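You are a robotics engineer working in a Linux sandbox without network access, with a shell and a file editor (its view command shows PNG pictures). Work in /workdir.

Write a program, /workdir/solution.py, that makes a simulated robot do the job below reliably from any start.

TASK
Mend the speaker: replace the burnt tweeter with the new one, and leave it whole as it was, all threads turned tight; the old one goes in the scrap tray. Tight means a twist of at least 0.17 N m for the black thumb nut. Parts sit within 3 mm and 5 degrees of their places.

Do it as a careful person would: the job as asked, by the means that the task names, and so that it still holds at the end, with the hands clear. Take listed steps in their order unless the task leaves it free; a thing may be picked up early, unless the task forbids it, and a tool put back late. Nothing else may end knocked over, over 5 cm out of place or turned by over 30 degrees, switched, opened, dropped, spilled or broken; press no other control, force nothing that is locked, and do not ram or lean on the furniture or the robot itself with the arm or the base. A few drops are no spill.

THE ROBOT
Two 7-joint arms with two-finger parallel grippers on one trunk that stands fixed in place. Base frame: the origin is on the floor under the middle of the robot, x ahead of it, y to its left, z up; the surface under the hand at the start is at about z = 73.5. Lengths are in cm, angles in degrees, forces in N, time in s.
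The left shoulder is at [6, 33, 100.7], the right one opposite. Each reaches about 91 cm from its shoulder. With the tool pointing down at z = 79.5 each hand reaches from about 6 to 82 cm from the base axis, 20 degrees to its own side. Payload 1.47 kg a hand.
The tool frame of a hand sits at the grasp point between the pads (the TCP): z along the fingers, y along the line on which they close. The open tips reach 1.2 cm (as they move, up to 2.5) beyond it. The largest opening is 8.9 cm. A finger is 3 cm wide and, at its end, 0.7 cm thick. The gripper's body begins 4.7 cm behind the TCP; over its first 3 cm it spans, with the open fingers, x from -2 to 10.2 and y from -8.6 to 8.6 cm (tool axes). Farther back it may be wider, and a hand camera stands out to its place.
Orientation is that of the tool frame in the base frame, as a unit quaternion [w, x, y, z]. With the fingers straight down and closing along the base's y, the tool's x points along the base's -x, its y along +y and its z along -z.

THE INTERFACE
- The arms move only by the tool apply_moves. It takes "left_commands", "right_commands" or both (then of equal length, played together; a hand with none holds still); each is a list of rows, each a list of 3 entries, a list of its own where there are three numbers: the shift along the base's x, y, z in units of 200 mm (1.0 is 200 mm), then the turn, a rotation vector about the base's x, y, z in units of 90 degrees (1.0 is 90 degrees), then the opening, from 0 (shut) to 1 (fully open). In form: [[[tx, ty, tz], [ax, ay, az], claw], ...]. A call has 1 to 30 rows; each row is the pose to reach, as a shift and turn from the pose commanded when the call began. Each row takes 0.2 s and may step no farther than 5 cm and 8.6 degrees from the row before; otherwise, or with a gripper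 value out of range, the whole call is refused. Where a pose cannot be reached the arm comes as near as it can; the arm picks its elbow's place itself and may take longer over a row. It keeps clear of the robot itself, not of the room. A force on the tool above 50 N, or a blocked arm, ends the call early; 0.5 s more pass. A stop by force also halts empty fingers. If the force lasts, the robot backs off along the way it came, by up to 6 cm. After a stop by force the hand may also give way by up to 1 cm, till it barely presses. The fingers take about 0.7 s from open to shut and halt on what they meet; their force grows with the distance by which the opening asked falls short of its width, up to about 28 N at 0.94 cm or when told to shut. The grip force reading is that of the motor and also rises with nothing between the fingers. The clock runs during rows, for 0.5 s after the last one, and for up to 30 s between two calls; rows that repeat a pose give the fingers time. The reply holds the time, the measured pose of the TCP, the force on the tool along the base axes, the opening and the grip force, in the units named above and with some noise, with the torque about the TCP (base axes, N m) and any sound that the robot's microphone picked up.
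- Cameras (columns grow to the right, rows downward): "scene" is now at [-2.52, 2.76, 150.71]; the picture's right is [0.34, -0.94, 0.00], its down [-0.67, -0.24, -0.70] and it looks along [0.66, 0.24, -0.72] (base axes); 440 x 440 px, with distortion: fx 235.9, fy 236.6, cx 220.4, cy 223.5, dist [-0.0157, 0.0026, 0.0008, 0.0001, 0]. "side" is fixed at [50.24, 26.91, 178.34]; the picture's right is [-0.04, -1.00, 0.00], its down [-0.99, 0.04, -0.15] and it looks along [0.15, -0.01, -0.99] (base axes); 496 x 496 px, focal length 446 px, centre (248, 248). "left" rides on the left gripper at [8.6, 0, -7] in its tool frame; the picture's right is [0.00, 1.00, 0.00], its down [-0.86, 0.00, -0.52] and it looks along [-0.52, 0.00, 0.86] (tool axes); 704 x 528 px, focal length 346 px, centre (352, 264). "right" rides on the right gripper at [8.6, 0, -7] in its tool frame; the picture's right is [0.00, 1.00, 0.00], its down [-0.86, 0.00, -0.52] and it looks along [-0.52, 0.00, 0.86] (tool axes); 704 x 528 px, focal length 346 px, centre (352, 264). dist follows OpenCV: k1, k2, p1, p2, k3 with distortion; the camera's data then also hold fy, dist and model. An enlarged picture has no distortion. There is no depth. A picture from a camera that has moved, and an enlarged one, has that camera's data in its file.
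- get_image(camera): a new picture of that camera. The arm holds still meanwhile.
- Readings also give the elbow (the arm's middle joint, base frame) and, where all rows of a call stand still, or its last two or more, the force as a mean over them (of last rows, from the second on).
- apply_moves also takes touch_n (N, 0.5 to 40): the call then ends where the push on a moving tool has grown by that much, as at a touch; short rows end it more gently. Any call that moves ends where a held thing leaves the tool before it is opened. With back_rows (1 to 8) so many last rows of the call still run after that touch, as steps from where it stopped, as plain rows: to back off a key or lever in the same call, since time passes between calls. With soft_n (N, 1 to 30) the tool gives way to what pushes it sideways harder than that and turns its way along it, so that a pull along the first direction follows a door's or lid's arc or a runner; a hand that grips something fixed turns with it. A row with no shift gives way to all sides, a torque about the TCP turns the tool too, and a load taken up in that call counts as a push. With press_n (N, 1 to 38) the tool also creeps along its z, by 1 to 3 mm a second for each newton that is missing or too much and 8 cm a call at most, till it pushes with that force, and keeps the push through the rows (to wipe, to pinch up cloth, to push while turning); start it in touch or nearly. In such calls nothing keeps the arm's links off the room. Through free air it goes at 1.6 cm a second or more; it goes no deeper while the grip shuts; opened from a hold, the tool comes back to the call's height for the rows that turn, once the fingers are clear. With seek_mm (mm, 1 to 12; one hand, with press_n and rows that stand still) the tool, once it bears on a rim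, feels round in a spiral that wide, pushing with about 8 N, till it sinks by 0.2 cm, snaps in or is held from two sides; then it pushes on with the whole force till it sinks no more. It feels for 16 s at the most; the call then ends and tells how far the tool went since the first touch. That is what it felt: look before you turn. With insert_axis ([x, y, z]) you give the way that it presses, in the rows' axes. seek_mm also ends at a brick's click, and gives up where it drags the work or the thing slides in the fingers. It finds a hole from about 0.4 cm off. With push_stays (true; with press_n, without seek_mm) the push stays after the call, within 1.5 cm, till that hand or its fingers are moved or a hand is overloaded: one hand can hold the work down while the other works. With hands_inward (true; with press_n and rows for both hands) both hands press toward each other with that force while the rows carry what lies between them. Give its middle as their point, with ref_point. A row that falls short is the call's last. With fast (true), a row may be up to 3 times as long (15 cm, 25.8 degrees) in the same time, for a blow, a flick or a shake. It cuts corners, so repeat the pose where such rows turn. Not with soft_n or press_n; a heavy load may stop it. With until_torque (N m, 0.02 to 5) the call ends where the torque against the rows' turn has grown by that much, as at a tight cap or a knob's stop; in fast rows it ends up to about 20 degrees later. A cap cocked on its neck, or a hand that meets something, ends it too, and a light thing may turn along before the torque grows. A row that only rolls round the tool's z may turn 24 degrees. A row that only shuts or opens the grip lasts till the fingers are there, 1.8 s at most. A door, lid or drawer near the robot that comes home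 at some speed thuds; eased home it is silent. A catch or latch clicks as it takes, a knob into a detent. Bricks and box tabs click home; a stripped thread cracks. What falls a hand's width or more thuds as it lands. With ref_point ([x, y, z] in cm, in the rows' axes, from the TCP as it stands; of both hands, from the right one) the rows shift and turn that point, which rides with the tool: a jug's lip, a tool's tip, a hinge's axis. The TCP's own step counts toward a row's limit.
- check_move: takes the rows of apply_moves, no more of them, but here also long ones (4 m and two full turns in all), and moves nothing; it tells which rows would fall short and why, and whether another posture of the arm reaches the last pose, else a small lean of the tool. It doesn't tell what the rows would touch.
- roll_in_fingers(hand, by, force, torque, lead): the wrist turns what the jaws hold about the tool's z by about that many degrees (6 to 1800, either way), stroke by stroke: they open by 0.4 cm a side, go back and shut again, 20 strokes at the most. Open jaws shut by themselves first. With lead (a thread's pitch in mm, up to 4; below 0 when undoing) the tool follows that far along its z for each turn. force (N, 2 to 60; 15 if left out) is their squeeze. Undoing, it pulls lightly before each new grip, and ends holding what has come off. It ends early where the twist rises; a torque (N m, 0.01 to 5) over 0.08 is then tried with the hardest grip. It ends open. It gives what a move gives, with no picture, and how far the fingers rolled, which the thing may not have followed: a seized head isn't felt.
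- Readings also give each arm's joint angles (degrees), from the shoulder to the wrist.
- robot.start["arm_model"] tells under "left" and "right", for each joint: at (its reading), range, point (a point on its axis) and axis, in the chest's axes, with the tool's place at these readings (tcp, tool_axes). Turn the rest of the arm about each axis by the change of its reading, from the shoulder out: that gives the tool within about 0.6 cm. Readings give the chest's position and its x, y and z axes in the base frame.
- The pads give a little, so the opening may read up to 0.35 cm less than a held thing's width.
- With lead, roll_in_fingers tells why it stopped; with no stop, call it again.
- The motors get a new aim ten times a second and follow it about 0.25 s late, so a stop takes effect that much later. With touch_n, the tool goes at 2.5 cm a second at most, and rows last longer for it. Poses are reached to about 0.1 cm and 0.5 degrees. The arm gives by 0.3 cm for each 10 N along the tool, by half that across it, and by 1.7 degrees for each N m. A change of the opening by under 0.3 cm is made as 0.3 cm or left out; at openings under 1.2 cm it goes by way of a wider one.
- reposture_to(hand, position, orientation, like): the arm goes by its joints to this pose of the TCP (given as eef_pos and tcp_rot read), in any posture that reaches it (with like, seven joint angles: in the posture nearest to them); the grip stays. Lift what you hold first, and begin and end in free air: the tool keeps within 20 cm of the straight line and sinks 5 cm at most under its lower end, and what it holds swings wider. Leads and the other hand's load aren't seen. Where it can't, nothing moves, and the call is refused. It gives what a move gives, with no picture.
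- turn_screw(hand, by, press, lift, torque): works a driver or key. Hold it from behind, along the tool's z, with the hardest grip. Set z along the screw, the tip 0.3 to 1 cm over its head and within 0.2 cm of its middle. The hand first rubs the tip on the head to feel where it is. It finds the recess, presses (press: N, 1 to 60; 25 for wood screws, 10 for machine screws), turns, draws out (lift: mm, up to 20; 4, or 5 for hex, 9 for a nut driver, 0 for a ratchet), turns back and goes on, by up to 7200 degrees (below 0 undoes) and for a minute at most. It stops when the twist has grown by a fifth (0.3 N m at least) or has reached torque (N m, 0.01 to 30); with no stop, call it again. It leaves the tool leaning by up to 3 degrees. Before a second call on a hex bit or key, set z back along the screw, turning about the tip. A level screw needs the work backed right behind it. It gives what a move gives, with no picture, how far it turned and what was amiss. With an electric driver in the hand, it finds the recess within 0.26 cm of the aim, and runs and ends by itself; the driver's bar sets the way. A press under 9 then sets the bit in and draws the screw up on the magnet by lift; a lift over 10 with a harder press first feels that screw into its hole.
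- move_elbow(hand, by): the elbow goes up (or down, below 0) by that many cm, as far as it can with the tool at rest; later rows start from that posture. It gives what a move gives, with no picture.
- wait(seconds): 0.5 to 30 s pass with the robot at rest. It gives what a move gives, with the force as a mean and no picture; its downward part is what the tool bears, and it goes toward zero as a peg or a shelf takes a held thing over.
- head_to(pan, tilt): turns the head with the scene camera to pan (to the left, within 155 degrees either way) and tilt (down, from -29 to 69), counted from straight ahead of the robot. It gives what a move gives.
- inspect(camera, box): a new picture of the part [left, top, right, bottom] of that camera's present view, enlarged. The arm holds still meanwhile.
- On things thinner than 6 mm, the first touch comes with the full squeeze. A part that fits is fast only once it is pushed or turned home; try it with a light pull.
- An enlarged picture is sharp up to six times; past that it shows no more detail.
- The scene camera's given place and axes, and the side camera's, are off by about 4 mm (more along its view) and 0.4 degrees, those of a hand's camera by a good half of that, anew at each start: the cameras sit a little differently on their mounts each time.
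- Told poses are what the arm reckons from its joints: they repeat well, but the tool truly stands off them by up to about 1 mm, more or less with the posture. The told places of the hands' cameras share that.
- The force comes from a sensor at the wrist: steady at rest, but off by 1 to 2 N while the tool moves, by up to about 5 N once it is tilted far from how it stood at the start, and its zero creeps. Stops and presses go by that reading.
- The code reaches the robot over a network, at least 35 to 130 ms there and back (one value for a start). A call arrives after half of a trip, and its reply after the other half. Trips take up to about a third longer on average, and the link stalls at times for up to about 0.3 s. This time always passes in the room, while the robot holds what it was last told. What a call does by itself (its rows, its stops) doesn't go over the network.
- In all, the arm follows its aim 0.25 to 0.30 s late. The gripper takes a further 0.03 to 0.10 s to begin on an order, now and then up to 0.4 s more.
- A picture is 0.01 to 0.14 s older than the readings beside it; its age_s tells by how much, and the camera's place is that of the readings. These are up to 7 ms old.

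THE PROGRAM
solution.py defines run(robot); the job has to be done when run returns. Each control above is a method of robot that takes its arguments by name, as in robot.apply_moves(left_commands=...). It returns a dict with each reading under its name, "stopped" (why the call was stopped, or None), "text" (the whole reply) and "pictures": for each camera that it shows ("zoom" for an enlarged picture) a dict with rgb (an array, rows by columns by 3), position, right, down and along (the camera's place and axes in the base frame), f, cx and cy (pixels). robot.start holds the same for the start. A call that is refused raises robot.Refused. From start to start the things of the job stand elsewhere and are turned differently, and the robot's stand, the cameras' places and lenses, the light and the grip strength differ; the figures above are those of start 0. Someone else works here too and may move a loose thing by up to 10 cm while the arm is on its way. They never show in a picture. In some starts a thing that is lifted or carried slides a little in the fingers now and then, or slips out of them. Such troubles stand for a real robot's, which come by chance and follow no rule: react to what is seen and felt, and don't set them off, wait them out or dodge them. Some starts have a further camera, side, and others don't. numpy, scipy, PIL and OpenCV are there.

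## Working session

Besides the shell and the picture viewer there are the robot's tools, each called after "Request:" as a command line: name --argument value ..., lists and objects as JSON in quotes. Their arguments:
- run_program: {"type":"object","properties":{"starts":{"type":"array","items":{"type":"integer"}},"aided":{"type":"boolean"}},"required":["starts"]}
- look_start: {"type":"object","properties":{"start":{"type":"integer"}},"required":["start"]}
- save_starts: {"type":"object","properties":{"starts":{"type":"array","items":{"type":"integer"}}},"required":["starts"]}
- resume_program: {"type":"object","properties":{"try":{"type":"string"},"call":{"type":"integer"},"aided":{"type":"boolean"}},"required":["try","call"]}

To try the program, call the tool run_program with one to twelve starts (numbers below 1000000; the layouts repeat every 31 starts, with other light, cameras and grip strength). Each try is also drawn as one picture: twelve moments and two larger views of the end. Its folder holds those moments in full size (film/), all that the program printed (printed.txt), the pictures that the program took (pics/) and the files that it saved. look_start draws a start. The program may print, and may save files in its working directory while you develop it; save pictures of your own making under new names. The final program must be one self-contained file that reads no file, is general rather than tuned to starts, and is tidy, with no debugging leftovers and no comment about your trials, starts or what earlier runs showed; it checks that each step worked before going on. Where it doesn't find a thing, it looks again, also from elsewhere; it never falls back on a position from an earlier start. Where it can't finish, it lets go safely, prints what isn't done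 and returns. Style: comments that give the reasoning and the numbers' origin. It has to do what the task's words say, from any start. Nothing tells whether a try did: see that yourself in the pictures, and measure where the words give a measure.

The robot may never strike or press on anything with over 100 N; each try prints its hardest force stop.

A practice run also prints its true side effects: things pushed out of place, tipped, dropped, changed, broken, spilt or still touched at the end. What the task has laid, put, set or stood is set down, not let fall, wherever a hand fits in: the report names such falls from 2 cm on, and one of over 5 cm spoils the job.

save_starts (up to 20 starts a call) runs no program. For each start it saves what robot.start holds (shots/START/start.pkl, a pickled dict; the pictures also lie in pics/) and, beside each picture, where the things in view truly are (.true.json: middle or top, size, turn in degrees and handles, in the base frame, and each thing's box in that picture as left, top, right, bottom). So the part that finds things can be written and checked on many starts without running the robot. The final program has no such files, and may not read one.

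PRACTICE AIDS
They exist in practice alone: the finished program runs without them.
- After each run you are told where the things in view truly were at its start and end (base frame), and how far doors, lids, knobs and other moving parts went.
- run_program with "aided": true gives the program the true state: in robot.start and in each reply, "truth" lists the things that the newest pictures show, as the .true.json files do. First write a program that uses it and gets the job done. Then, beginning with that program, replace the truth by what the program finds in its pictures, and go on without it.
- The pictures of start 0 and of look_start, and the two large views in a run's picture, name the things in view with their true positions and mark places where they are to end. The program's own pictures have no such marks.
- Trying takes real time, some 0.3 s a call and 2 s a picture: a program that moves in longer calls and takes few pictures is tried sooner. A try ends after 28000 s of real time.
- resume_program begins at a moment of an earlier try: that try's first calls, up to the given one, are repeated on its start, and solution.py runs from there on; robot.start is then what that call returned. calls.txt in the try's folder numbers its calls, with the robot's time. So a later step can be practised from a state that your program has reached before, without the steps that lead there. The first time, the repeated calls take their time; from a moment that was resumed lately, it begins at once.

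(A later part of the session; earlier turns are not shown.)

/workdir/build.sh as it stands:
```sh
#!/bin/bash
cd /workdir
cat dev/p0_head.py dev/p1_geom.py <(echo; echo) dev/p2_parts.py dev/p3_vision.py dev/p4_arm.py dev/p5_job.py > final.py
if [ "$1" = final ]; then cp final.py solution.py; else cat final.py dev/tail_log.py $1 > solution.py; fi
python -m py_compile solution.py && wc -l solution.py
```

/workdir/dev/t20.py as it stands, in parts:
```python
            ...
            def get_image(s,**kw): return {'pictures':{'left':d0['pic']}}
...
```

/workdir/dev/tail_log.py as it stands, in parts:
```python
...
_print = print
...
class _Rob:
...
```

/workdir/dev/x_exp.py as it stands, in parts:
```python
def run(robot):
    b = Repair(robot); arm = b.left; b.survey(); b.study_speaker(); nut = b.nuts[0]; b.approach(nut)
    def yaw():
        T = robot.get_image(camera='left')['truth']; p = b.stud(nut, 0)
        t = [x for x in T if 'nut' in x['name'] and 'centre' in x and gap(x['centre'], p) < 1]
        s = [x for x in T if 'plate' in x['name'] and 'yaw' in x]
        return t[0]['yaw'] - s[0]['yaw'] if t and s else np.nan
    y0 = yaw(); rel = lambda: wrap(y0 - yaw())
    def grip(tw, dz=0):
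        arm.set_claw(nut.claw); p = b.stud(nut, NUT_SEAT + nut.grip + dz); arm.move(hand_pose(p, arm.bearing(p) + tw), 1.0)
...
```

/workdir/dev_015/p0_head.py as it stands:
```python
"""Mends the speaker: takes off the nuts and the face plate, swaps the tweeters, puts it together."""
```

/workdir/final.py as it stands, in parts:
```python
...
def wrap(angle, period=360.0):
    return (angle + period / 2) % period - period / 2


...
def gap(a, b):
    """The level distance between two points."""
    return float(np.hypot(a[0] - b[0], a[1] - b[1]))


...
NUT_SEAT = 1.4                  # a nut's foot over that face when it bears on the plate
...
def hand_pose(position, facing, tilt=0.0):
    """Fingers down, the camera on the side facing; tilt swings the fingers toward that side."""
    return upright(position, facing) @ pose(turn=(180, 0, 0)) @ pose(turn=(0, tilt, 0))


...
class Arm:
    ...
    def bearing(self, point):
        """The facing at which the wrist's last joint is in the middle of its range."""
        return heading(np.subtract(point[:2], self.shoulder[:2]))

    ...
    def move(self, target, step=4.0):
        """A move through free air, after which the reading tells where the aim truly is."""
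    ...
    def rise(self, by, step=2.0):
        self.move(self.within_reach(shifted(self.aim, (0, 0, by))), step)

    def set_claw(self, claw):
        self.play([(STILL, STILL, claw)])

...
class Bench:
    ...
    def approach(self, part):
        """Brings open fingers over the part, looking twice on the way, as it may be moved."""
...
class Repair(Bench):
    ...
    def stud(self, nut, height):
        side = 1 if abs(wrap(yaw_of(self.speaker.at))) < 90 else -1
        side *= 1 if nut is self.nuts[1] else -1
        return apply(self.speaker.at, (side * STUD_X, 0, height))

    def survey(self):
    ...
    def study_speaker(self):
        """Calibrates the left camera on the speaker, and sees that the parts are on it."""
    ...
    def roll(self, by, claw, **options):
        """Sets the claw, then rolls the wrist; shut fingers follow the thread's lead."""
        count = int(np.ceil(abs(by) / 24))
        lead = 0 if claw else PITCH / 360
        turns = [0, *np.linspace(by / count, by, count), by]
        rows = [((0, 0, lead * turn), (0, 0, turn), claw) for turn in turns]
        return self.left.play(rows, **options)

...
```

```bash
cd /workdir && cat dev/p0_head.py dev/p4_arm.py dev/tail_log.py && sed -n 1,70p dev/p2_parts.py
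```

```text
"""Mends the speaker: takes off the nuts and the face plate, swaps the tweeters, closes it again.

Every part is found by fitting its edges to the pictures of a hand camera. Each step checks its
own result, and after a setback begins anew from what is then seen.
"""
# ----------------------------------------------------------------------------------------------
# Moving
# ----------------------------------------------------------------------------------------------

# From the arm's model: the wrist's centre lies 24.7 cm behind the TCP and 7.6 cm aside, and at
# most 64.9 cm from the shoulder. Short of that by 0.7 cm the arm still follows well.
WRIST_BACK, WRIST_ASIDE, LONGEST_STRETCH = 24.7, 7.6, 64.2
FULL_OPENING = 8.88
CAMERA = np.array([8.6, 0, -7])  # in the tool frame


class Setback(Exception):
    """Something didn't go as planned; the step is then begun anew from what is seen."""


def hand_pose(position, facing, tilt=0.0):
    """Fingers down, the camera on the side facing; tilt swings the fingers toward that side."""
    return upright(position, facing) @ pose(turn=(180, 0, 0)) @ pose(turn=(0, tilt, 0))


def tilt_for(held):
    """The hand's tilt at which a part held in that pose is upright."""
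    return wrap(np.degrees(np.arctan2(held[0, 2], -held[2, 2])) - 80) + 80


def tip_length(width):
    """How far the finger tips reach beyond the TCP; they swing on links, so it varies."""
    return np.interp(width, [0, 2.4, 4.4, 6.2, FULL_OPENING], [2.41, 2.51, 2.36, 2.06, 1.22])


def finger_hulls(width):
    """The corners of each finger's blade and of its links, in the tool frame."""
    tip, inner = tip_length(width), width / 2
    hulls = []
    for side in (-1, 1):
        hulls.append(box_corners((-1.55, side * inner, tip - 4.6), (1.55, side * (inner + 1), tip)))
        hulls.append(np.vstack([
            box_corners((-1.8, side * (inner + 0.3), tip - 3), (1.8, side * (inner + 1.4), -4.7)),
            box_corners((-2, side * max(inner - 1.2, 1), -4.7), (2, side * (inner + 3.8), -4.7))]))
    return hulls


def hand_points(width):
    """Points all over the fingers, the underside of the gripper's body, and the wrist."""
    tip, inner = tip_length(width), width / 2
    profile = [(0, tip), (0.7, tip), (0.9, tip - 1.5), (1.4, tip - 3), (2.6, -3), (3.8, -4.5)]
    fingers = [(x, side * (inner + y), z) for x in np.linspace(-1.5, 1.5, 5)
               for side in (-1, 1) for y, z in profile]
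    body = level_grid((-2, -8.6), (10.3, 8.7), 1.22, -4.7).reshape(-1, 3)
    wrist = [ring(5, z, 3)[:, :3] for z in range(-9, -25, -3)]
    return np.vstack([fingers, body, *wrist])


class Arm:
    """One arm, moved to poses in the base frame.

    Rows count from the commanded pose, which isn't told, so it is tracked here as aim.
    """

    def __init__(self, robot, side):
        self.robot, self.side = robot, side
        self.shoulder = np.array([6, 33 if side == "left" else -33, 100.7])
        self.folded = hand_pose((38, 0.9 * self.shoulder[1], 108), 0, 10)  # out of the way
        self.reading = robot.start
        self.aim, self.rests = self.pose, 0
        self.claw = 1.0
        self.mount, self.offsets = None, []  # corrections of the camera's told pose
        self.idle = 0.0  # the upward force as last read in free air
        self.load = self.held = None  # the part in the fingers, and its pose in the tool frame

    def __getitem__(self, quantity):
        return self.reading[f"{self.side}_{quantity}"]

    @property
    def pose(self):
        w, *xyz = self["tcp_rot"]
        return pose(self["eef_pos"], Rotation.from_quat([*xyz, w]).as_rotvec(degrees=True))

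    @property
    def push(self):
        """How hard the hand presses down; below 0 it pulls up."""
        return self["contact_force"][2] - self.idle

    def bearing(self, point):
        """The facing at which the wrist's last joint is in the middle of its range."""
        return heading(np.subtract(point[:2], self.shoulder[:2]))

    def twist(self, hand):
        return wrap(yaw_of(hand) - self.bearing(hand[:3, 3]))

    def reaches(self, hand):
        to_wrist = apply(hand, (0, 0, -WRIST_BACK)) - self.shoulder
        along = to_wrist @ hand[:3, 2]
        aside = np.linalg.norm(to_wrist - along * hand[:3, 2])
        return np.hypot(along, aside - WRIST_ASIDE) <= LONGEST_STRETCH

    def lowest(self, hand):
        """The height of the lowest point of the hand and its load in that pose."""
        points = hand_points(self["width"])
        if self.load:
            points = np.vstack([points, self.load.corners(self.held)])
        return apply(hand, points)[:, 2].min()

    def within_reach(self, hand):
        """The pose, drawn toward the shoulder as far as it has to be."""
        inward = upright(STILL, self.bearing(hand[:3, 3]))[:3, 0] * -0.2
        while not self.reaches(hand) and gap(hand[:3, 3], self.shoulder) > 30:
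            hand = shifted(hand, inward)
        return hand

    def vantage(self, point, height):
        """A pose that has the camera that high over a point, with the fingers out of its way."""
        hand = hand_pose(STILL, self.bearing(point), 20)
        return self.within_reach(shifted(hand, np.add(point, (0, 0, height)) - apply(hand, CAMERA)))

    def unfold(self, hand):
        """Goes to a high pose by the joints, elbow up and the wrist's joints in mid range.

        A straight move close by the shoulder would swing the elbow out sideways, into the wall.
        """
        if self.aim[2, 3] < SPEAKER_Z + 12:  # on that way the hand may sink by 5 cm
            self.rise(SPEAKER_Z + 13 - self.aim[2, 3], 4.0)
        x, y, z, w = Rotation.from_matrix(hand[:3, :3]).as_quat().tolist()
        swing = self.bearing(hand[:3, 3]) * (-1 if self.side == "left" else 1)
        self.reading = self.robot.reposture_to(
            hand=self.side, position=hand[:3, 3].tolist(), orientation=[w, x, y, z],
            like=[swing, 0, 0, 100, 0, 70, 0])
        self.aim, self.rests = self.pose, 0

    def play(self, rows, **options):
        """Runs rows of (shift, turn, claw), counted from the aim. False if they were cut short."""
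        commands = [[(np.array(shift) / 20).tolist(), (np.array(turn) / 90).tolist(), claw]
                    for shift, turn, claw in rows]
        self.reading = self.robot.apply_moves(**{f"{self.side}_commands": commands}, **options)
        shift, turn, self.claw = rows[-1]
        stop = self.reading["stopped"] or ""
        if stop or "press_n" in options:
            self.aim, self.rests = self.pose, 0
        else:
            self.aim = pose(self.aim[:3, 3] + shift, turn) @ shifted(self.aim, -self.aim[:3, 3])
        if self.load:
            self.load.at = self.pose @ self.held
            if self["width"] < 0.4 * self.load.width or "left the tool" in stop:
                lost, self.load = self.load, None
                lost.astray = True
                raise Setback(f"the {lost.name} slipped out of the fingers")
        return not stop

    def follow(self, target, step, **options):
        """Goes straight to the target, step cm a row. False if it was stopped on the way."""
        start = self.aim
        # The wrist turns the way round that doesn't pass the ends of its range.
        swing = self.twist(target) - self.twist(start)
        swing += wrap(self.bearing(target[:3, 3]) - self.bearing(start[:3, 3]))
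        lean = turn_of(upright(STILL, -swing) @ target @ inverse(start))
        shift = target[:3, 3] - start[:3, 3]
        count = int(max(np.linalg.norm(shift) / step, (abs(swing) + np.linalg.norm(lean)) / 8)) + 1
        path = [pose(start[:3, 3] + t * shift, (0, 0, t * swing)) @ pose(turn=t * lean)
                @ shifted(start, -start[:3, 3]) for t in np.arange(1, count) / count]
        if np.linalg.norm(lean) > 3:  # between two poses in reach, a tilting hand may leave it
            path = [self.within_reach(hand) for hand in path]
        path += [target, target]
        for first in range(0, len(path), 22):  # 22 rows turn by less than half a turn
            rows = [(p[:3, 3] - self.aim[:3, 3], turn_of(p @ inverse(self.aim)), self.claw)
                    for p in path[first:first + 22]]
            if not self.play(rows, **options):
                return False
        return True

    def move(self, target, step=4.0):
        """A move through free air, after which the reading tells where the aim truly is."""
        for _ in range(3):
            if not self.follow(target, step):
                raise Setback(f"the {self.side} arm was stopped on its way")
            # The arm comes to rest up to 0.05 cm off its aim, so readings are averaged in.
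            error = self.pose @ inverse(self.aim)
            miss = self.pose[:3, 3] - self.aim[:3, 3]
            self.rests += 1
            there = np.linalg.norm(miss) < 0.4 and np.linalg.norm(turn_of(error)) < 1.5
            share = max(1 / self.rests, 0.25) if there else 1.0
            self.aim = (pose(self.aim[:3, 3] + share * miss, share * turn_of(error))
                        @ shifted(self.aim, -self.aim[:3, 3]))
            if there:
                self.idle = self["contact_force"][2]
                return
        raise Setback(f"the {self.side} arm doesn't get to where it should")

    def rise(self, by, step=2.0):
        self.move(self.within_reach(shifted(self.aim, (0, 0, by))), step)

    def set_claw(self, claw):
        self.play([(STILL, STILL, claw)])

    def take(self, part):
        """Notes the part as held. The pads have centred it and turned it square to them."""
        held = inverse(self.pose) @ part.at
        square = hand_pose(STILL, 180 if part.period and held[1, 1] > 0 else 0, tilt_for(held))
        self.load, self.held = part, shifted(inverse(square), held[:3, 3] * (1, 0, 1))
        part.astray = False

    def release(self):
        part, self.load = self.load, None
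        self.set_claw(part.claw)

    def look(self):
        picture = self.robot.get_image(camera=self.side)["pictures"][self.side]
        # The camera's told place stands off the told pose of the tool by a steady 1 or 2 mm.
        self.offsets.append(picture["position"] - apply(self.pose, CAMERA))
        return View(picture, self)

    def look_closely(self, view, part, points):
        """An enlarged view of the region with these points, as fine as the part needs it."""
        pixels = view.project(points)
        size = np.array(view.clear.shape[::-1])
        low = np.clip(pixels.min(0) - 20, 0, size - 60)
        high = np.clip(pixels.max(0) + 20, low + 60, size)
        box = np.r_[low, high].astype(int).tolist()
        picture = self.robot.inspect(camera=self.side, box=box)["pictures"]["zoom"]
        # 80 pixels across a part are enough, and shrinking to that evens out grain and knurls.
        scale = np.clip(view.pixel_size(points.mean(0)) / min(part.size / 40, 0.05), 1, 4)
        return View(picture, self, max(1, picture["f"] / view.focal[0] / scale))




# ---- development log
np.set_printoptions(precision=2, suppress=True, linewidth=200)
_run = run
_LOG = open('log.txt', 'w')
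_print = print
def print(*a):
    _print(*a); _print('##', *a, file=_LOG); _LOG.flush()
def log(*a):
    _print(*a, file=_LOG); _LOG.flush()
class _Rob:
    def __init__(s, r): s.r = r; s.start = r.start; s.Refused = r.Refused; s.n = 0; s.truth = []; s.k = 0; s.last = r.start
    def __getattr__(s, name):
        def f(**kw):
            import inspect as I, pickle
            s.n += 1
            r = getattr(s.r, name)(**kw)
            who = '<'.join(x.function for x in I.stack(0)[1:7] if x.function not in ('play', '<lambda>', 'run', '<module>', 'f', 'persist', '<genexpr>', 'follow'))
            if name in ('get_image', 'inspect'):
                s.truth = r.get('truth', []); s.k += 1
                pic = dict(list(r['pictures'].values())[0]); pic['jpg'] = cv2.imencode('.png', np.asarray(pic.pop('rgb')))[1]
                pickle.dump(dict(pic=pic, truth=s.truth, last={k: v for k, v in s.last.items() if k != 'pictures'}, cam=kw['camera'], tag=who), open(f'q{s.n:04d}.pkl', 'wb'))
                log(s.n, name, who)
            else:
                s.last = r
                h = kw.get('hand') or ('left' if 'left_commands' in kw else 'right')
                extra = [l[:150] for l in r['text'].split('\n') if not l.startswith(('left_', 'right_', 'chest', 'head', 'clock')) and 'joints allow' not in l and 'so far' not in l]
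                w, *xyz = r[h + '_tcp_rot']; m = Rotation.from_quat([*xyz, w]).as_matrix()
                log(s.n, f"t{r['clock']}", who, h[0], r[h + '_eef_pos'], f"f{heading(m[:,0]):.1f} l{np.degrees(np.arccos(min(1,-m[2,2]))):.1f}", 'F', r[h + '_contact_force'], 'T', r[h + '_ft_torque'][2], 'w', r[h + '_width'], 'g', r[h + '_grip_force'], *(['elbow', r[h + '_elbow'], r[h + '_joint angles']] if name == 'reposture_to' or abs(r[h + '_elbow'][1]) > 42 else []), *extra)
            return r
        return f
_see, _fit, _cal, _hold = Bench.see, fit, calibrate, Bench.check_hold
_fits = []
def fit(*a, **k):
    r = _fit(*a, **k); _fits.append(round(float(r[1]), 2)); return r
def see(self, view, thing, near, radius):
    _fits.clear(); r = _see(self, view, thing, near, radius); zoomed = _fits[-1:] if 'nut' in thing.name else ''
    key = {'face plate': 'aluminium face plate', 'speaker': 'aluminium face plate', 'near nut': 'black thumb nut', 'far nut': 'black thumb nut'}.get(thing.name, thing.name)
    tr = [(t['centre'], t['yaw'], t['tilt']) for t in self.left.robot.truth if t['name'] == key and 'centre' in t]
    log('    see', thing.name, radius, r, *((thing.place, round(yaw_of(thing.at), 1)) if r else ()), sorted(_fits)[::-1][:4], zoomed, 'TRUE', tr)
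    return r
def calibrate(*a):
    r = _cal(*a); log('    cal', r[0][:3, 3], turn_of(r[0]), r[1][:3, 3], yaw_of(r[1]), r[2])
    import pickle; pickle.dump(r, open('cal.pkl', 'wb')); return r
def check_hold(self, arm):
    _fits.clear()
    try: return _hold(self, arm)
    finally: log('    held', arm.held[:3, 3], arm.held[:3, 2], _fits)
Bench.see, Bench.check_hold = see, check_hold
_any, _measure = any_way, Bench.measure
def any_way(views, part, *a):
    r = _any(views, part, *a); log('    any_way', len(views), [(np.round(at[:3, 3], 1).tolist(), round(lean_of(at)), round(float(s), 2)) for at, s in r[:4]]); return r
def measure(self, part, *a):
    r = _measure(self, part, *a); key = {'face plate': 'aluminium face plate', 'near nut': 'black thumb nut', 'far nut': 'black thumb nut'}.get(part.name, part.name)
    log('    measure', part.name, r, part.place, round(lean_of(part.at), 1), 'TRUE', [(t['centre'], t['yaw'], t['tilt']) for t in self.left.robot.truth if t['name'] == key and 'centre' in t]); return r
Bench.measure = measure
def run(robot):
    _run(_Rob(robot))
# ----------------------------------------------------------------------------------------------
# The things on the table. Their sizes were measured on the parts, from several sides.
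# ----------------------------------------------------------------------------------------------

TABLE_Z = 73.5
SPEAKER_Z = TABLE_Z + 7.5       # the face that bears the tweeter, the plate and the studs
TRAY_Z = TABLE_Z + 0.4          # the tray's floor
STUD_X, STUD_HEIGHT = 4.5, 2.2  # the studs stand either side of the tweeter's hole
NUT_SEAT = 1.4                  # a nut's foot over that face when it bears on the plate
NUT_START = 2.0                 # and when its thread just takes
PITCH = 0.1                     # M6 thread
TIGHT = 0.17                    # N m, as the task sets it


def outline(half_x, half_y, corner, z, spacing, centre=(0, 0)):
    """Points on a level rectangle with round corners, each with the way the edge runs there."""
    rows = []
    for quarter, (sx, sy) in enumerate([(1, 1), (-1, 1), (-1, -1), (1, -1)]):
        hub = np.array([sx * (half_x - corner), sy * (half_y - corner)])
        count = max(2, round(np.pi / 2 * corner / spacing))
        for angle in (quarter + (np.arange(count) + 0.5) / count) * np.pi / 2:
            normal = np.array([np.cos(angle), np.sin(angle)])
            rows.append([*(hub + corner * normal), *normal])
        normal = np.round([-np.sin(quarter * np.pi / 2), np.cos(quarter * np.pi / 2)])
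        length = 2 * ((half_y if quarter % 2 else half_x) - corner)
        count = round(length / spacing)
        for way in (np.arange(count) + 0.5) / max(count, 1) * length:
            point = hub + corner * normal + way * np.array([-normal[1], normal[0]])
            rows.append([*point, *normal])
    return np.array([[x + centre[0], y + centre[1], z, -ny, nx, 0] for x, y, nx, ny in rows])


def ring(radius, z, spacing, centre=(0, 0)):
    return outline(radius, radius, radius, z, spacing, centre)


def box_corners(low, high):
    return np.array(list(itertools.product(*zip(low, high))), float)


class Thing:
    """Something known by its edges and by the boxes (low, high) that it fills in its own frame.

    period is the turn after which it looks the same, 0 for a round thing. sure is the share of
    its edges that a picture must show: in plain view most things get 0.8, chance under 0.6.
    tint tests the colour at the points swatch, where the shape alone doesn't tell what it is.
    """

    def __init__(self, name, edges, boxes, period, sure=0.62, swatch=None, tint=None):
        self.name, self.edges, self.boxes = name, np.vstack(edges), np.array(boxes, float)
        self.low, self.high = self.boxes[0]
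        self.size = np.hypot(*self.edges[:, :2].T).max()
        self.period, self.sure, self.swatch, self.tint = period, sure, swatch, tint
        self.at = None  # the pose in which it was last seen or left
        self.astray = False  # True from a fall till it is seen again

    @property
    def place(self):
        return self.at[:3, 3]

    def corners(self, at):
        return apply(at, box_corners(self.low, self.high))

    def showing(self, at, eye):
        """The edges that face the eye, and for each whether a picture is bound to show it."""
        return self.edges, np.ones(len(self.edges), bool)

    def distance(self, points):
        """From each point to the nearest box; below 0 inside."""
        p = apply(inverse(self.at), points)[..., None, :]
```

```bash
cd /workdir && cat dev/x_undo.py; ls runs | tail -20; cat lg.sh la.sh
```

```text
def run(robot):
    b = Repair(robot); arm = b.left
    arm.set_claw(0.44)
    def yaw(p):
        t = [x for x in robot.get_image(camera='left')['truth'] if 'nut' in x['name'] and 'centre' in x and gap(x['centre'], p) < 1]
        return t[0]['yaw'] if t else np.nan
    for p in PLACES[min(PLACES, key=lambda k: gap(k, arm.aim[:3, 3]))]:
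        p = np.array([*p, 85.15])
        b.travel(arm, hand_pose(p + (0, 0, 4), arm.bearing(p) - 30)); y0 = yaw(p); arm.move(hand_pose(p, arm.bearing(p) - 30), 1.0)
        idle = arm["ft_torque"][2]; arm.set_claw(0.0); t = []
        b.roll(80, 0.0); arm.set_claw(0.44); arm.set_claw(0.0)
        y = yaw(p); b.roll(-(wrap(y - y0) - 40), 0.0)
        for k in range(11):
            b.roll(-4, 0.0); r = []
            for j in range(8):
                arm.play([(STILL, STILL, 0.0)]); r.append(arm["ft_torque"][2] - idle)
            t.append((wrap(yaw(p) - y0), round(float(np.mean(r)), 2)))
        _print(y0, t); arm.set_claw(0.44); arm.rise(4)
PLACES = {(65.47, 18.54): [[65.51, 18.38], [74.41, 18.97]], (66.27, 23.04): [[66.28, 22.95], [75.01, 20.88]], (65.62, 22.99): [[65.59, 23.02], [74.55, 22.45]], (66.29, 19.4): [[66.36, 19.44], [74.97, 21.53]]}
021_start132
021_start137
021_start141
021_start142
021_start145
021_start147
021_start148
021_start149
021_start150
021_start151
021_start152
021_start153
022_start153
023_start145
024_start149
025_start145
026_start149
027_start1
027_start145
027_start149
#!/bin/bash
# lg.sh run from to [width]
awk -v a=$2 -v b=$3 '{ if ($1 ~ /^[0-9]+$/) n=$1; if (n>=a && n<=b) print }' runs/$1/log.txt | sed 's/<_run_code//; s/follow<//; s/stopped in row/STOP/; s/(left hand): the force on the tool changed by as much as was asked.*/touch/' | cut -c1-${4:-210}
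#!/bin/bash
# la.sh run pattern lines
n=$(grep -n "$2" runs/$1/log.txt | head -1 | cut -d: -f1); n=$((n-${4:-0}))
tail -n +$n runs/$1/log.txt | sed 's/<_run_code//; s/follow<//; s/stopped in row/STOP/; s/(left hand): the force on the tool changed by as much as was asked.*/touch/; s/hardest press.*far: [0-9]*//; s/check_hold<check_hold/check_hold/' | cut -c1-${5:-220} | head -$3
```

```bash
cd /workdir && sed -i 's/^    b = Repair(robot); arm = b.left; b.survey()/    robot = _Rob(robot); b = Repair(robot); arm = b.left; b.survey()/' dev/x_exp.py && head -3 dev/x_exp.py && ./build.sh dev/x_exp.py
```

```text
def run(robot):
    robot = _Rob(robot); b = Repair(robot); arm = b.left; b.survey(); b.study_speaker(); nut = b.nuts[0]; b.approach(nut)
    def yaw():
1706 solution.py
```

Request:
run_program --starts '[145,149,1]' --aided true

```text
start 145: the program ran to its end; ended at 311 s after 228 calls; force stops 0; side effects: none; picture: runs/028_start145/film.png
truly, at the start (base frame, cm): cherry wall speaker middle [69.7, 15.9, 78.3], turned -93.0 degrees; new tweeter middle [60.6, -9.0, 75.1], turned -49.0 degrees; aluminium face plate middle [70.1, 22.7, 81.7], turned -93.0 degrees; black thumb nut middle [65.6, 22.9, 83.1], turned -93.0 degrees; black thumb nut middle [74.6, 22.4, 83.1], turned -93.0 degrees; burnt tweeter middle [70.1, 22.7, 80.8], turned -93.0 degrees; scrap top [66.0, 39.5, 73.9], turned -90.0 degrees
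truly, at the end (base frame, cm): cherry wall speaker middle [69.7, 16.0, 78.3], turned -94.0 degrees; new tweeter middle [60.6, -9.0, 75.1], turned -49.0 degrees; aluminium face plate middle [70.1, 22.8, 81.7], turned -94.0 degrees; black thumb nut middle [65.6, 23.1, 83.1], turned -128.0 degrees; black thumb nut middle [74.6, 22.4, 83.1], turned -94.0 degrees; burnt tweeter middle [70.1, 22.8, 80.8], turned -94.0 degrees; scrap top [66.0, 39.5, 73.9], turned -90.0 degrees; scrap tray middle [66.0, 39.5, 74.7], turned -90.0 degrees; leaflet middle [97.0, 34.5, 86.8], turned -81.0 degrees
undo [(-0.04, -3.0), (0.0, -7.0), (-0.01, -11.0), (-0.01, -15.0), (0.01, -19.0), (0.01, -23.0), (-0.02, -27.0), (0.01, -31.0), (0.0, -35.0), (0.01, -39.0), (-0.01, -43.0), (-0.01, -47.0), (-0.01, -51.0), (0.0, -55.0)]
redo [(0.03, -52.0), (0.02, -49.0), (0.02, -46.0), (0.01, -43.0), (0.03, -40.0), (0.02, -37.0), (0.03, -34.0), (0.03, -31.0), (0.03, -28.0), (0.02, -25.0), (0.02, -22.0), (0.02, -19.0), (0.04, -16.0), (0.06, -13.0), (0.05, -10.0), (0.05, -7.0), (0.04, -4.0), (0.04, -1.0), (0.07, 2.0), (0.1, 4.0), (0.09, 8.0), (0.08, 8.0), (0.09, 8.0), (0.05, 8.0), (0.1, 8.0), (0.19, 10.0), (0.21, 12.0), (0.16, 14.0), (0.18, 16.0), (0.21, 19.0)]
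A -58.0 11.0 26.0 True 28.0
C slow -56.0 25.0 []
B fast -57.0 28.0 []
E deep fast -56.0 35.0 []
D 0.17 35.0 34.0 the twist at the wrist rose to the torque asked for []
D 0.22 33.0 33.0 the twist at the wrist rose to the torque asked for []
D 0.3 33.0 34.0 the twist at the wrist rose to the torque asked for []

start 149: the program ran to its end; ended at 320 s after 228 calls; force stops 0; side effects: none; picture: runs/028_start149/film.png
truly, at the start (base frame, cm): cherry wall speaker middle [71.5, 11.5, 78.3], turned -88.0 degrees; new tweeter middle [80.0, -11.7, 75.1], turned 39.0 degrees; aluminium face plate middle [71.3, 18.3, 81.7], turned -88.0 degrees; black thumb nut middle [66.8, 18.2, 83.1], turned -88.0 degrees; black thumb nut middle [75.8, 18.5, 83.1], turned -88.0 degrees; burnt tweeter middle [71.3, 18.3, 80.8], turned -88.0 degrees; scrap top [66.0, 39.5, 73.9], turned -90.0 degrees
truly, at the end (base frame, cm): cherry wall speaker middle [71.4, 11.7, 78.3], turned -89.0 degrees; new tweeter middle [80.0, -11.7, 75.1], turned 39.0 degrees; aluminium face plate middle [71.3, 18.5, 81.7], turned -89.0 degrees; black thumb nut middle [66.8, 18.4, 83.1], turned -124.0 degrees; black thumb nut middle [75.8, 18.6, 83.1], turned -89.0 degrees; burnt tweeter middle [71.3, 18.5, 80.8], turned -89.0 degrees; scrap top [66.0, 39.5, 73.9], turned -90.0 degrees; scrap tray middle [66.0, 39.5, 74.7], turned -90.0 degrees; leaflet middle [94.6, 48.5, 86.8], turned -87.0 degrees
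undo [(-0.03, -4.0), (-0.04, -8.0), (0.0, -12.0), (0.01, -16.0), (-0.01, -20.0), (-0.02, -24.0), (-0.01, -28.0), (-0.01, -32.0), (-0.01, -36.0), (-0.02, -40.0), (-0.01, -44.0), (-0.01, -48.0), (-0.02, -52.0), (-0.01, -56.0)]
redo [(0.0, -53.0), (-0.01, -50.0), (0.0, -47.0), (-0.01, -44.0), (0.01, -42.0), (0.0, -38.0), (-0.02, -36.0), (-0.02, -33.0), (-0.03, -30.0), (0.0, -27.0), (0.0, -24.0), (0.01, -21.0), (-0.02, -19.0), (-0.03, -16.0), (0.02, -13.0), (0.01, -10.0), (0.0, -7.0), (-0.02, -4.0), (0.01, -1.0), (0.08, 2.0), (0.07, 4.0), (0.11, 7.0), (0.12, 10.0), (0.11, 12.0), (0.14, 14.0), (0.13, 17.0), (0.18, 19.0), (0.23, 21.0), (0.29, 23.0), (0.29, 23.0)]
A -48.0 -2.0 25.0 True 27.0
C slow -47.0 24.0 []
B fast -48.0 27.0 []
E deep fast -48.0 38.0 []
D 0.17 38.0 37.0 the twist at the wrist rose to the torque asked for []
D 0.22 36.0 36.0 the twist at the wrist rose to the torque asked for []
D 0.3 35.0 35.0 the twist at the wrist rose to the torque asked for []

start 1: the program ran to its end; ended at 332 s after 228 calls; force stops 0; side effects: none; picture: runs/028_start1/film.png
truly, at the start (base frame, cm): cherry wall speaker middle [67.3, 21.6, 78.3], turned -40.0 degrees; new tweeter middle [57.4, 1.5, 75.1], turned 39.0 degrees; aluminium face plate middle [62.1, 26.0, 81.7], turned -40.0 degrees; black thumb nut middle [59.2, 22.5, 83.1], turned -40.0 degrees; black thumb nut middle [65.0, 29.4, 83.1], turned -40.0 degrees; burnt tweeter middle [62.1, 26.0, 80.8], turned -40.0 degrees; scrap top [66.0, 44.5, 73.9], turned -90.0 degrees; scrap tray middle [66.0, 44.5, 74.7], turned -90.0 degrees
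truly, at the end (base frame, cm): cherry wall speaker middle [67.2, 21.6, 78.3], turned -41.0 degrees; new tweeter middle [57.4, 1.5, 75.1], turned 39.0 degrees; aluminium face plate middle [62.0, 26.1, 81.7], turned -41.0 degrees; black thumb nut middle [59.1, 22.7, 83.1], turned -73.0 degrees; black thumb nut middle [65.0, 29.5, 83.1], turned -41.0 degrees; burnt tweeter middle [62.0, 26.1, 80.8], turned -41.0 degrees; scrap top [66.0, 44.5, 73.9], turned -90.0 degrees; scrap tray middle [66.0, 44.5, 74.7], turned -90.0 degrees
undo [(-0.01, -4.0), (-0.01, -8.0), (-0.04, -12.0), (-0.04, -16.0), (-0.02, -20.0), (-0.01, -24.0), (0.01, -28.0), (0.0, -33.0), (0.0, -37.0), (-0.01, -41.0), (0.02, -45.0), (-0.01, -49.0), (0.03, -53.0), (0.02, -57.0)]
redo [(0.01, -54.0), (0.0, -51.0), (0.02, -48.0), (-0.01, -45.0), (0.03, -42.0), (0.02, -39.0), (0.02, -36.0), (0.01, -33.0), (0.02, -30.0), (0.02, -27.0), (0.01, -24.0), (0.02, -21.0), (0.02, -18.0), (0.03, -15.0), (0.04, -12.0), (0.04, -9.0), (0.05, -6.0), (0.05, -3.0), (0.04, 0.0), (0.14, 3.0), (0.09, 6.0), (0.05, 9.0), (0.18, 11.0), (0.16, 12.0), (0.08, 12.0), (0.02, 12.0), (0.09, 12.0), (0.11, 12.0), (0.13, 13.0), (0.15, 15.0)]
A -64.0 -4.0 25.0 True 28.0
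C slow -60.0 24.0 []
B fast -62.0 28.0 []
E deep fast -61.0 34.0 []
D 0.17 34.0 33.0 the twist at the wrist rose to the torque asked for []
D 0.22 32.0 32.0 the twist at the wrist rose to the torque asked for []
D 0.3 30.0 32.0 None []
```

```bash
cd /workdir && grep -n "def make_nut" -A22 dev/p2_parts.py; grep -n "class Part" -A25 dev/p2_parts.py; for r in runs/021_* runs/028_*; do echo $r $(grep "roll<tighten" $r/log.txt | head -5 | sed 's/.* w \([0-9.]*\) g \([0-9.]*\).*/\1:\2/' | tr '\n' ' '); done
```

```text
183:def make_nut(name, speaker):
184-    """A knurled body on a narrow collar; the origin is under the collar."""
185-    edges = [ring(1.13, 1.39, 0.1), ring(0.75, 1.39, 0.12), ring(0.33, 1.37, 0.1),
186-             ring(1.16, 0.4, 0.1), ring(0.74, 0, 0.1), ring(0.33, 0, 0.1)]
187-    # The knurls' wavy edge costs a fifth of the share, but in an enlarged view chance gets 0.4.
188-    return RoundPart(name, edges, [(0.74, 0, 0.45), (1.18, 0.38, 1.4)], 90, speaker, black=True,
189-                     grip=2.75, claw=0.44, sure=0.56, swatch=ring(0.8, 0.9, 0.3)[:, :3],
190-                     tint=lambda *colour: np.ptp(colour) < 50)  # where it shines, it is grey
191-
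192-
193-def make_tweeter(name, speaker, tint):
194-    """A dome on a flange, under which the origin is, and from which the magnet hangs."""
195-    edges = [ring(2.29, 0.88, 0.2), ring(1.345, 0.97, 0.2), ring(2.29, 0.05, 0.3),
196-             ring(1.59, -1.7, 0.25)]
197-    return RoundPart(name, edges, [(1.6, -1.8, 0.1), (2.29, 0, 0.9)], 68, speaker,
198-                     grip=2.55, claw=0.72, swatch=ring(1.85, 1.0, 0.5)[:, :3], tint=tint)
199-
89:class Part(Thing):
90-    """A thing that gets picked up across its width, with the TCP at grip over its origin.
91-
92-    grip leaves the finger tips, which reach 2.2 to 2.5 cm beyond the TCP at these widths,
93-    0.25 cm over the face that the part rests on. claw opens the fingers by 0.7 to 1 cm a side.
94-    """
95-
96-    def __init__(self, *description, grip, claw, **looks):
97-        super().__init__(*description, **looks)
98-        self.width, self.grip, self.claw = 2 * self.high[1], grip, claw
99-
100-    def postures(self):
101-        """The turns in which it may come to rest after a fall, in groups of like ones."""
102-        leans = [STILL, (25, 0, 0), (-25, 0, 0), (0, 20, 0), (0, -20, 0)]
103-        return [[upright(STILL, yaw) @ pose(turn=lean) for yaw in range(0, 180, 4)]
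104-                for lean in leans]
105-
106-
107-class RoundPart(Part):
108-    """A part made of drums (radius, bottom, top), which lies on its side at side_lean degrees.
109-
110-    screen is what may stand in front of it. Of a black one, only the silhouette always shows.
111-    """
112-
113-    def __init__(self, name, edges, drums, side_lean, screen, black=False, **more):
114-        self.drums, self.side_lean = np.array(drums), side_lean
runs/021_start132 2.32:28.3 2.32:28.0 2.32:27.5 2.35:27.7 2.35:27.8
runs/021_start137 2.36:27.4 2.32:28.1 2.32:27.9 2.32:27.5 2.32:28.0
runs/021_start141 2.32:28.1 2.32:28.1 2.32:27.8 2.32:27.8 2.35:28.5
runs/021_start142 2.3:27.9 2.3:27.4 2.38:27.6 2.38:27.9 2.41:27.7
runs/021_start145 2.33:28.6 2.33:27.4 2.33:27.5 2.33:28.1 2.35:28.1
runs/021_start147 2.31:28.0 2.31:28.0 2.31:27.6 2.31:27.5 2.38:28.2
runs/021_start148 2.32:28.0 2.32:28.3 2.32:28.2 2.36:27.4 2.39:28.2
runs/021_start149 2.37:27.7 2.37:27.7 2.37:27.8 2.37:27.5 2.37:27.4
runs/021_start150 2.36:27.9 2.36:28.1 2.39:28.0 2.39:27.9 2.36:28.1
runs/021_start151 2.36:27.7 2.33:27.9 2.33:27.6 2.33:28.0 2.33:27.8
runs/021_start152 2.37:27.5 2.33:27.3 2.33:28.1 2.33:27.9 2.33:28.4
runs/021_start153 2.32:27.9 2.32:28.2 2.32:27.5 2.32:28.6 2.32:27.9
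runs/028_start1 2.35:28.4 2.35:27.7 2.35:27.8 2.35:27.8 2.35:27.9
runs/028_start145 2.33:27.9 2.33:28.3 2.35:27.3 2.35:27.8 2.4:27.9
runs/028_start149 2.39:28.3 2.37:27.4 2.32:27.9 2.32:27.6 2.32:27.5
```

```bash
cd /workdir && cat > dev/x_exp2.py <<'EOF'
def run(robot):
    robot = _Rob(robot); b = Repair(robot); arm = b.left; b.survey(); b.study_speaker(); nut = b.nuts[0]; b.approach(nut)
    def yaw():
        T = robot.get_image(camera='left')['truth']; p = b.stud(nut, 0)
        t = [x for x in T if 'nut' in x['name'] and 'centre' in x and gap(x['centre'], p) < 1]
        s = [x for x in T if 'plate' in x['name'] and 'yaw' in x]
        return t[0]['yaw'] - s[0]['yaw'] if t and s else np.nan
    y0 = yaw(); rel = lambda: wrap(y0 - yaw())
    def grip(tw, dz=0):
        arm.set_claw(nut.claw); p = b.stud(nut, NUT_SEAT + nut.grip + dz); arm.move(hand_pose(p, arm.bearing(p) + tw), 1.0)
    def heard():
        return [l for l in arm.reading['text'].split('\n') if 'heard' in l or 'crack' in l]
    def undo():
        for _ in range(3):
            grip(-40, -0.2); arm.set_claw(0.0); b.roll(90, 0.0); r = rel()
            if r < -10: break
        return r
    for tq, dz in ((0.17, 0), (0.17, -0.15), (0.25, -0.15)):
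        u = undo(); grip(0, dz); arm.reading = robot.roll_in_fingers(hand='left', by=240, force=28, torque=tq, lead=1.0); arm.aim = arm.pose
        _print('D', tq, dz, u, rel(), arm.reading['stopped'], heard())
    u = undo(); grip(80, -0.15); idle = arm['ft_torque'][2]; arm.set_claw(0.0); b.roll(u, 0.0); t = []
    for k in range(20):
        b.roll(-3, 0.0); t.append((round(arm['ft_torque'][2] - idle, 2), rel(), round(arm.push, 1)))
    _print('deep steps', u, t)
    for dz in (0.1, -0.1, -0.15):
        u = undo(); grip(120); b.roll(-240, 0.0, until_torque=0.12); r1 = rel(); grip(45, dz); idle = arm['ft_torque'][2]; t = []
        for k in range(15):
            b.roll(-6, 0.0); t.append(round(arm['ft_torque'][2] - idle, 2))
        _print('A', dz, u, r1, rel(), t, round(arm.push, 1), heard())
    for dz in (-0.2, -0.2, -0.3):
        grip(120, dz); b.roll(-240, 0.0); _print('max', dz, rel(), round(arm.push, 1), heard())
    arm.set_claw(nut.claw); arm.rise(5)
EOF
./build.sh dev/x_exp2.py
```

```text
1707 solution.py
```

Request:
run_program --starts '[145,149,1,2]' --aided true

```text
start 145: the program ran to its end; ended at 299 s after 204 calls; force stops 0; side effects: none; picture: runs/029_start145/film.png
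truly, at the start (base frame, cm): cherry wall speaker middle [69.7, 15.9, 78.3], turned -93.0 degrees; new tweeter middle [60.6, -9.0, 75.1], turned -49.0 degrees; aluminium face plate middle [70.1, 22.7, 81.7], turned -93.0 degrees; black thumb nut middle [65.6, 22.9, 83.1], turned -93.0 degrees; black thumb nut middle [74.6, 22.4, 83.1], turned -93.0 degrees; burnt tweeter middle [70.1, 22.7, 80.8], turned -93.0 degrees; scrap top [66.0, 39.5, 73.9], turned -90.0 degrees
truly, at the end (base frame, cm): cherry wall speaker middle [69.6, 16.1, 78.3], turned -96.0 degrees; new tweeter middle [60.6, -9.0, 75.1], turned -49.0 degrees; aluminium face plate middle [70.3, 22.9, 81.7], turned -96.0 degrees; black thumb nut middle [65.8, 23.4, 83.1], turned -143.0 degrees; black thumb nut middle [74.8, 22.4, 83.1], turned -96.0 degrees; burnt tweeter middle [70.2, 22.9, 80.8], turned -96.0 degrees; scrap top [66.0, 39.5, 73.9], turned -90.0 degrees; scrap tray middle [66.0, 39.5, 74.7], turned -90.0 degrees; leaflet middle [97.0, 34.5, 86.8], turned -81.0 degrees
D 0.17 0 -90.0 9.0 the twist at the wrist rose to the torque asked for []
D 0.17 -0.15 -81.0 4.0 the twist at the wrist rose to the torque asked for []
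D 0.25 -0.15 -86.0 24.0 the twist at the wrist rose to the torque asked for []
deep steps -57.0 [(0.13, 2.0, -0.3), (0.07, 5.0, 0.6), (0.11, 8.0, -0.3), (0.21, 10.0, 0.1), (0.1, 13.0, 0.6), (0.14, 16.0, 0.4), (0.18, 18.0, 0.1), (0.3, 20.0, 0.1), (0.16, 22.0, 0.1), (0.2, 24.0, 0.1), (0.28, 25.0, -0.1), (0.14, 25.0, -0.1), (0.2, 25.0, -0.1), (0.14, 26.0, -0.2), (0.15, 26.0, 0.0), (0.12, 26.0, -0.1), (0.07, 26.0, -0.4), (0.15, 26.0, 0.1), (0.06, 26.0, 0.0), (0.25, 27.0, -0.3)]
A 0.1 -58.0 9.0 25.0 [0.21, 0.18, 0.21, 0.14, 0.17, 0.14, 0.04, 0.21, 0.23, 0.19, 0.06, 0.09, 0.08, 0.22, 0.19] 0.2 []
A -0.1 -58.0 -4.0 32.0 [0.05, 0.1, 0.14, 0.15, 0.12, 0.12, 0.21, 0.29, 0.29, 0.27, 0.33, 0.11, 0.08, 0.14, 0.32] -3.0 []
A -0.15 -26.0 -5.0 28.0 [0.1, 0.1, 0.18, 0.14, 0.11, 0.15, 0.11, 0.18, 0.29, 0.26, 0.18, 0.04, 0.15, 0.34, 0.37] 0.1 []
max -0.2 38.0 1.9 []
max -0.2 43.0 1.2 []
max -0.3 47.0 2.7 []

start 149: the program ran to its end; ended at 306 s after 204 calls; force stops 0; side effects: none; picture: runs/029_start149/film.png
truly, at the start (base frame, cm): cherry wall speaker middle [71.5, 11.5, 78.3], turned -88.0 degrees; new tweeter middle [80.0, -11.7, 75.1], turned 39.0 degrees; aluminium face plate middle [71.3, 18.3, 81.7], turned -88.0 degrees; black thumb nut middle [66.8, 18.2, 83.1], turned -88.0 degrees; black thumb nut middle [75.8, 18.5, 83.1], turned -88.0 degrees; burnt tweeter middle [71.3, 18.3, 80.8], turned -88.0 degrees; scrap top [66.0, 39.5, 73.9], turned -90.0 degrees
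truly, at the end (base frame, cm): cherry wall speaker middle [71.3, 11.7, 78.3], turned -90.0 degrees; new tweeter middle [80.0, -11.7, 75.1], turned 39.0 degrees; aluminium face plate middle [71.3, 18.5, 81.7], turned -90.0 degrees; black thumb nut middle [66.8, 18.6, 83.1], turned -138.0 degrees; black thumb nut middle [75.8, 18.5, 83.1], turned -90.0 degrees; burnt tweeter middle [71.3, 18.5, 80.8], turned -90.0 degrees; scrap top [66.0, 39.5, 73.9], turned -90.0 degrees; scrap tray middle [66.0, 39.5, 74.7], turned -90.0 degrees; leaflet middle [94.6, 48.5, 86.8], turned -87.0 degrees
D 0.17 0 -90.0 10.0 the twist at the wrist rose to the torque asked for []
D 0.17 -0.15 -80.0 9.0 the twist at the wrist rose to the torque asked for []
D 0.25 -0.15 -81.0 23.0 the twist at the wrist rose to the torque asked for []
deep steps -49.0 [(0.1, 3.0, 0.6), (0.08, 6.0, 0.9), (0.14, 9.0, 0.1), (0.14, 11.0, 1.2), (0.2, 13.0, 0.8), (0.22, 15.0, 0.1), (0.24, 18.0, 0.6), (0.21, 20.0, 0.3), (0.26, 21.0, -0.1), (0.12, 21.0, 0.0), (0.18, 22.0, -0.2), (0.2, 22.0, -0.1), (0.16, 22.0, 0.0), (0.05, 22.0, 0.0), (0.1, 22.0, 0.1), (0.02, 22.0, 0.1), (0.14, 22.0, 0.0), (0.17, 23.0, 0.7), (0.22, 23.0, 1.5), (0.26, 25.0, -0.1)]
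A 0.1 -47.0 -8.0 24.0 [0.03, 0.08, 0.08, 0.12, 0.16, 0.19, 0.27, 0.22, 0.14, 0.08, 0.07, 0.22, 0.21, 0.06, 0.07] 0.7 []
A -0.1 -48.0 -6.0 25.0 [0.06, 0.04, 0.14, 0.19, 0.23, 0.29, 0.22, 0.21, 0.12, 0.03, 0.03, 0.18, 0.26, 0.24, 0.1] -0.1 []
A -0.15 -48.0 -11.0 32.0 [0.05, 0.07, 0.13, 0.15, 0.14, 0.25, 0.36, 0.38, 0.21, 0.26, 0.17, 0.12, 0.23, 0.3, 0.28] -4.1 []
max -0.2 37.0 -0.1 []
max -0.2 42.0 0.1 []
max -0.3 48.0 3.3 []

start 1: the program ran to its end; ended at 298 s after 204 calls; force stops 0; side effects: none; picture: runs/029_start1/film.png
truly, at the start (base frame, cm): cherry wall speaker middle [67.3, 21.6, 78.3], turned -40.0 degrees; new tweeter middle [57.4, 1.5, 75.1], turned 39.0 degrees; aluminium face plate middle [62.1, 26.0, 81.7], turned -40.0 degrees; black thumb nut middle [59.2, 22.5, 83.1], turned -40.0 degrees; black thumb nut middle [65.0, 29.4, 83.1], turned -40.0 degrees; burnt tweeter middle [62.1, 26.0, 80.8], turned -40.0 degrees; scrap top [66.0, 44.5, 73.9], turned -90.0 degrees; scrap tray middle [66.0, 44.5, 74.7], turned -90.0 degrees
truly, at the end (base frame, cm): cherry wall speaker middle [67.1, 21.7, 78.3], turned -43.0 degrees; new tweeter middle [57.4, 1.5, 75.1], turned 39.0 degrees; aluminium face plate middle [62.2, 26.3, 81.7], turned -43.0 degrees; black thumb nut middle [59.1, 23.0, 83.1], turned -90.0 degrees; black thumb nut middle [65.2, 29.6, 83.1], turned -43.0 degrees; burnt tweeter middle [62.2, 26.3, 80.8], turned -43.0 degrees; scrap top [66.0, 44.5, 73.9], turned -90.0 degrees; scrap tray middle [66.0, 44.5, 74.7], turned -90.0 degrees
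D 0.17 0 -90.0 9.0 the twist at the wrist rose to the torque asked for []
D 0.17 -0.15 -81.0 20.0 the twist at the wrist rose to the torque asked for []
D 0.25 -0.15 -64.0 25.0 the twist at the wrist rose to the torque asked for []
deep steps -62.0 [(0.03, 3.0, 0.0), (0.08, 5.0, 0.0), (0.13, 8.0, 0.8), (0.09, 11.0, 0.1), (0.14, 13.0, 0.2), (0.18, 15.0, 0.1), (0.16, 17.0, 0.4), (0.22, 19.0, 0.0), (0.26, 22.0, 0.7), (0.19, 24.0, 0.2), (0.16, 24.0, 0.1), (0.15, 24.0, 0.4), (0.23, 25.0, 0.2), (0.15, 25.0, 0.3), (0.07, 25.0, 0.1), (0.1, 25.0, 0.1), (0.12, 25.0, 0.0), (0.12, 25.0, 0.1), (0.21, 25.0, 0.0), (0.2, 26.0, 1.0)]
A 0.1 -63.0 -3.0 25.0 [0.04, 0.11, 0.19, 0.26, 0.29, 0.09, 0.1, -0.01, 0.19, 0.31, 0.23, 0.16, 0.02, 0.09, 0.2] 1.4 []
A -0.1 -63.0 -4.0 25.0 [0.12, 0.13, 0.21, 0.15, 0.21, 0.09, 0.06, 0.11, 0.26, 0.2, 0.13, 0.15, -0.02, 0.16, 0.26] 0.8 []
A -0.15 -63.0 -6.0 25.0 [0.13, 0.12, 0.15, 0.14, 0.14, 0.08, -0.01, 0.13, 0.26, 0.17, 0.17, 0.17, 0.03, 0.12, 0.2] 0.3 []
max -0.2 40.0 3.1 []
max -0.2 44.0 3.8 []
max -0.3 47.0 9.2 []

start 2: the program ran to its end; ended at 279 s after 198 calls; force stops 0; side effects: none; picture: runs/029_start2/film.png
truly, at the start (base frame, cm): cherry wall speaker middle [72.6, 22.5, 78.3], turned -62.0 degrees; new tweeter middle [68.9, 0.4, 75.1], turned 106.0 degrees; aluminium face plate middle [69.5, 28.5, 81.7], turned -62.0 degrees; black thumb nut middle [65.5, 26.5, 83.1], turned -62.0 degrees; black thumb nut middle [73.5, 30.6, 83.1], turned -62.0 degrees; burnt tweeter middle [69.5, 28.5, 80.8], turned -62.0 degrees; scrap top [71.0, 44.5, 73.9], turned -90.0 degrees; scrap tray middle [71.0, 44.5, 74.7], turned -90.0 degrees
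truly, at the end (base frame, cm): cherry wall speaker middle [72.5, 22.7, 78.3], turned -65.0 degrees; new tweeter middle [68.9, 0.4, 75.1], turned 106.0 degrees; aluminium face plate middle [69.6, 28.8, 81.7], turned -65.0 degrees; black thumb nut middle [65.5, 27.0, 83.1], turned -111.0 degrees; black thumb nut middle [73.7, 30.7, 83.1], turned -65.0 degrees; burnt tweeter middle [69.6, 28.8, 80.8], turned -65.0 degrees; scrap top [71.0, 44.5, 73.9], turned -90.0 degrees; scrap tray middle [71.0, 44.5, 74.7], turned -90.0 degrees; leaflet middle [99.2, 43.9, 86.8], turned -84.0 degrees
D 0.17 0 -90.0 16.0 the twist at the wrist rose to the torque asked for []
D 0.17 -0.15 -68.0 -6.0 the twist at the wrist rose to the torque asked for []
D 0.25 -0.15 -95.0 11.0 the twist at the wrist rose to the torque asked for []
deep steps -79.0 [(0.19, 2.0, 0.3), (0.17, 3.0, 0.0), (0.1, 5.0, 0.0), (0.17, 5.0, -0.1), (0.12, 6.0, 0.0), (0.26, 8.0, 0.0), (0.18, 10.0, 1.0), (0.29, 12.0, 0.2), (0.35, 14.0, 0.5), (0.38, 16.0, 0.8), (0.47, 17.0, 0.3), (0.41, 19.0, 1.1), (0.36, 21.0, 1.2), (0.29, 22.0, 1.8), (0.33, 22.0, -0.2), (0.35, 22.0, 0.4), (0.21, 22.0, -0.2), (0.29, 22.0, 0.7), (0.21, 22.0, 0.2), (0.11, 23.0, -0.1)]
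A 0.1 -62.0 -4.0 24.0 [0.07, 0.1, 0.22, 0.19, 0.15, 0.1, 0.17, 0.24, 0.26, 0.17, 0.19, 0.12, 0.16, 0.22, 0.18] 1.1 []
A -0.1 -61.0 5.0 26.0 [0.09, 0.15, 0.2, 0.25, 0.12, 0.12, 0.05, 0.13, 0.19, 0.28, 0.11, 0.12, 0.07, 0.21, 0.21] -0.2 []
A -0.15 -60.0 -4.0 27.0 [0.21, 0.25, 0.32, 0.28, 0.15, 0.13, 0.31, 0.39, 0.39, 0.33, 0.26, 0.13, 0.19, 0.38, 0.35] 0.1 []
max -0.2 41.0 0.6 []
max -0.2 43.0 3.6 []
max -0.3 46.0 6.2 []
```

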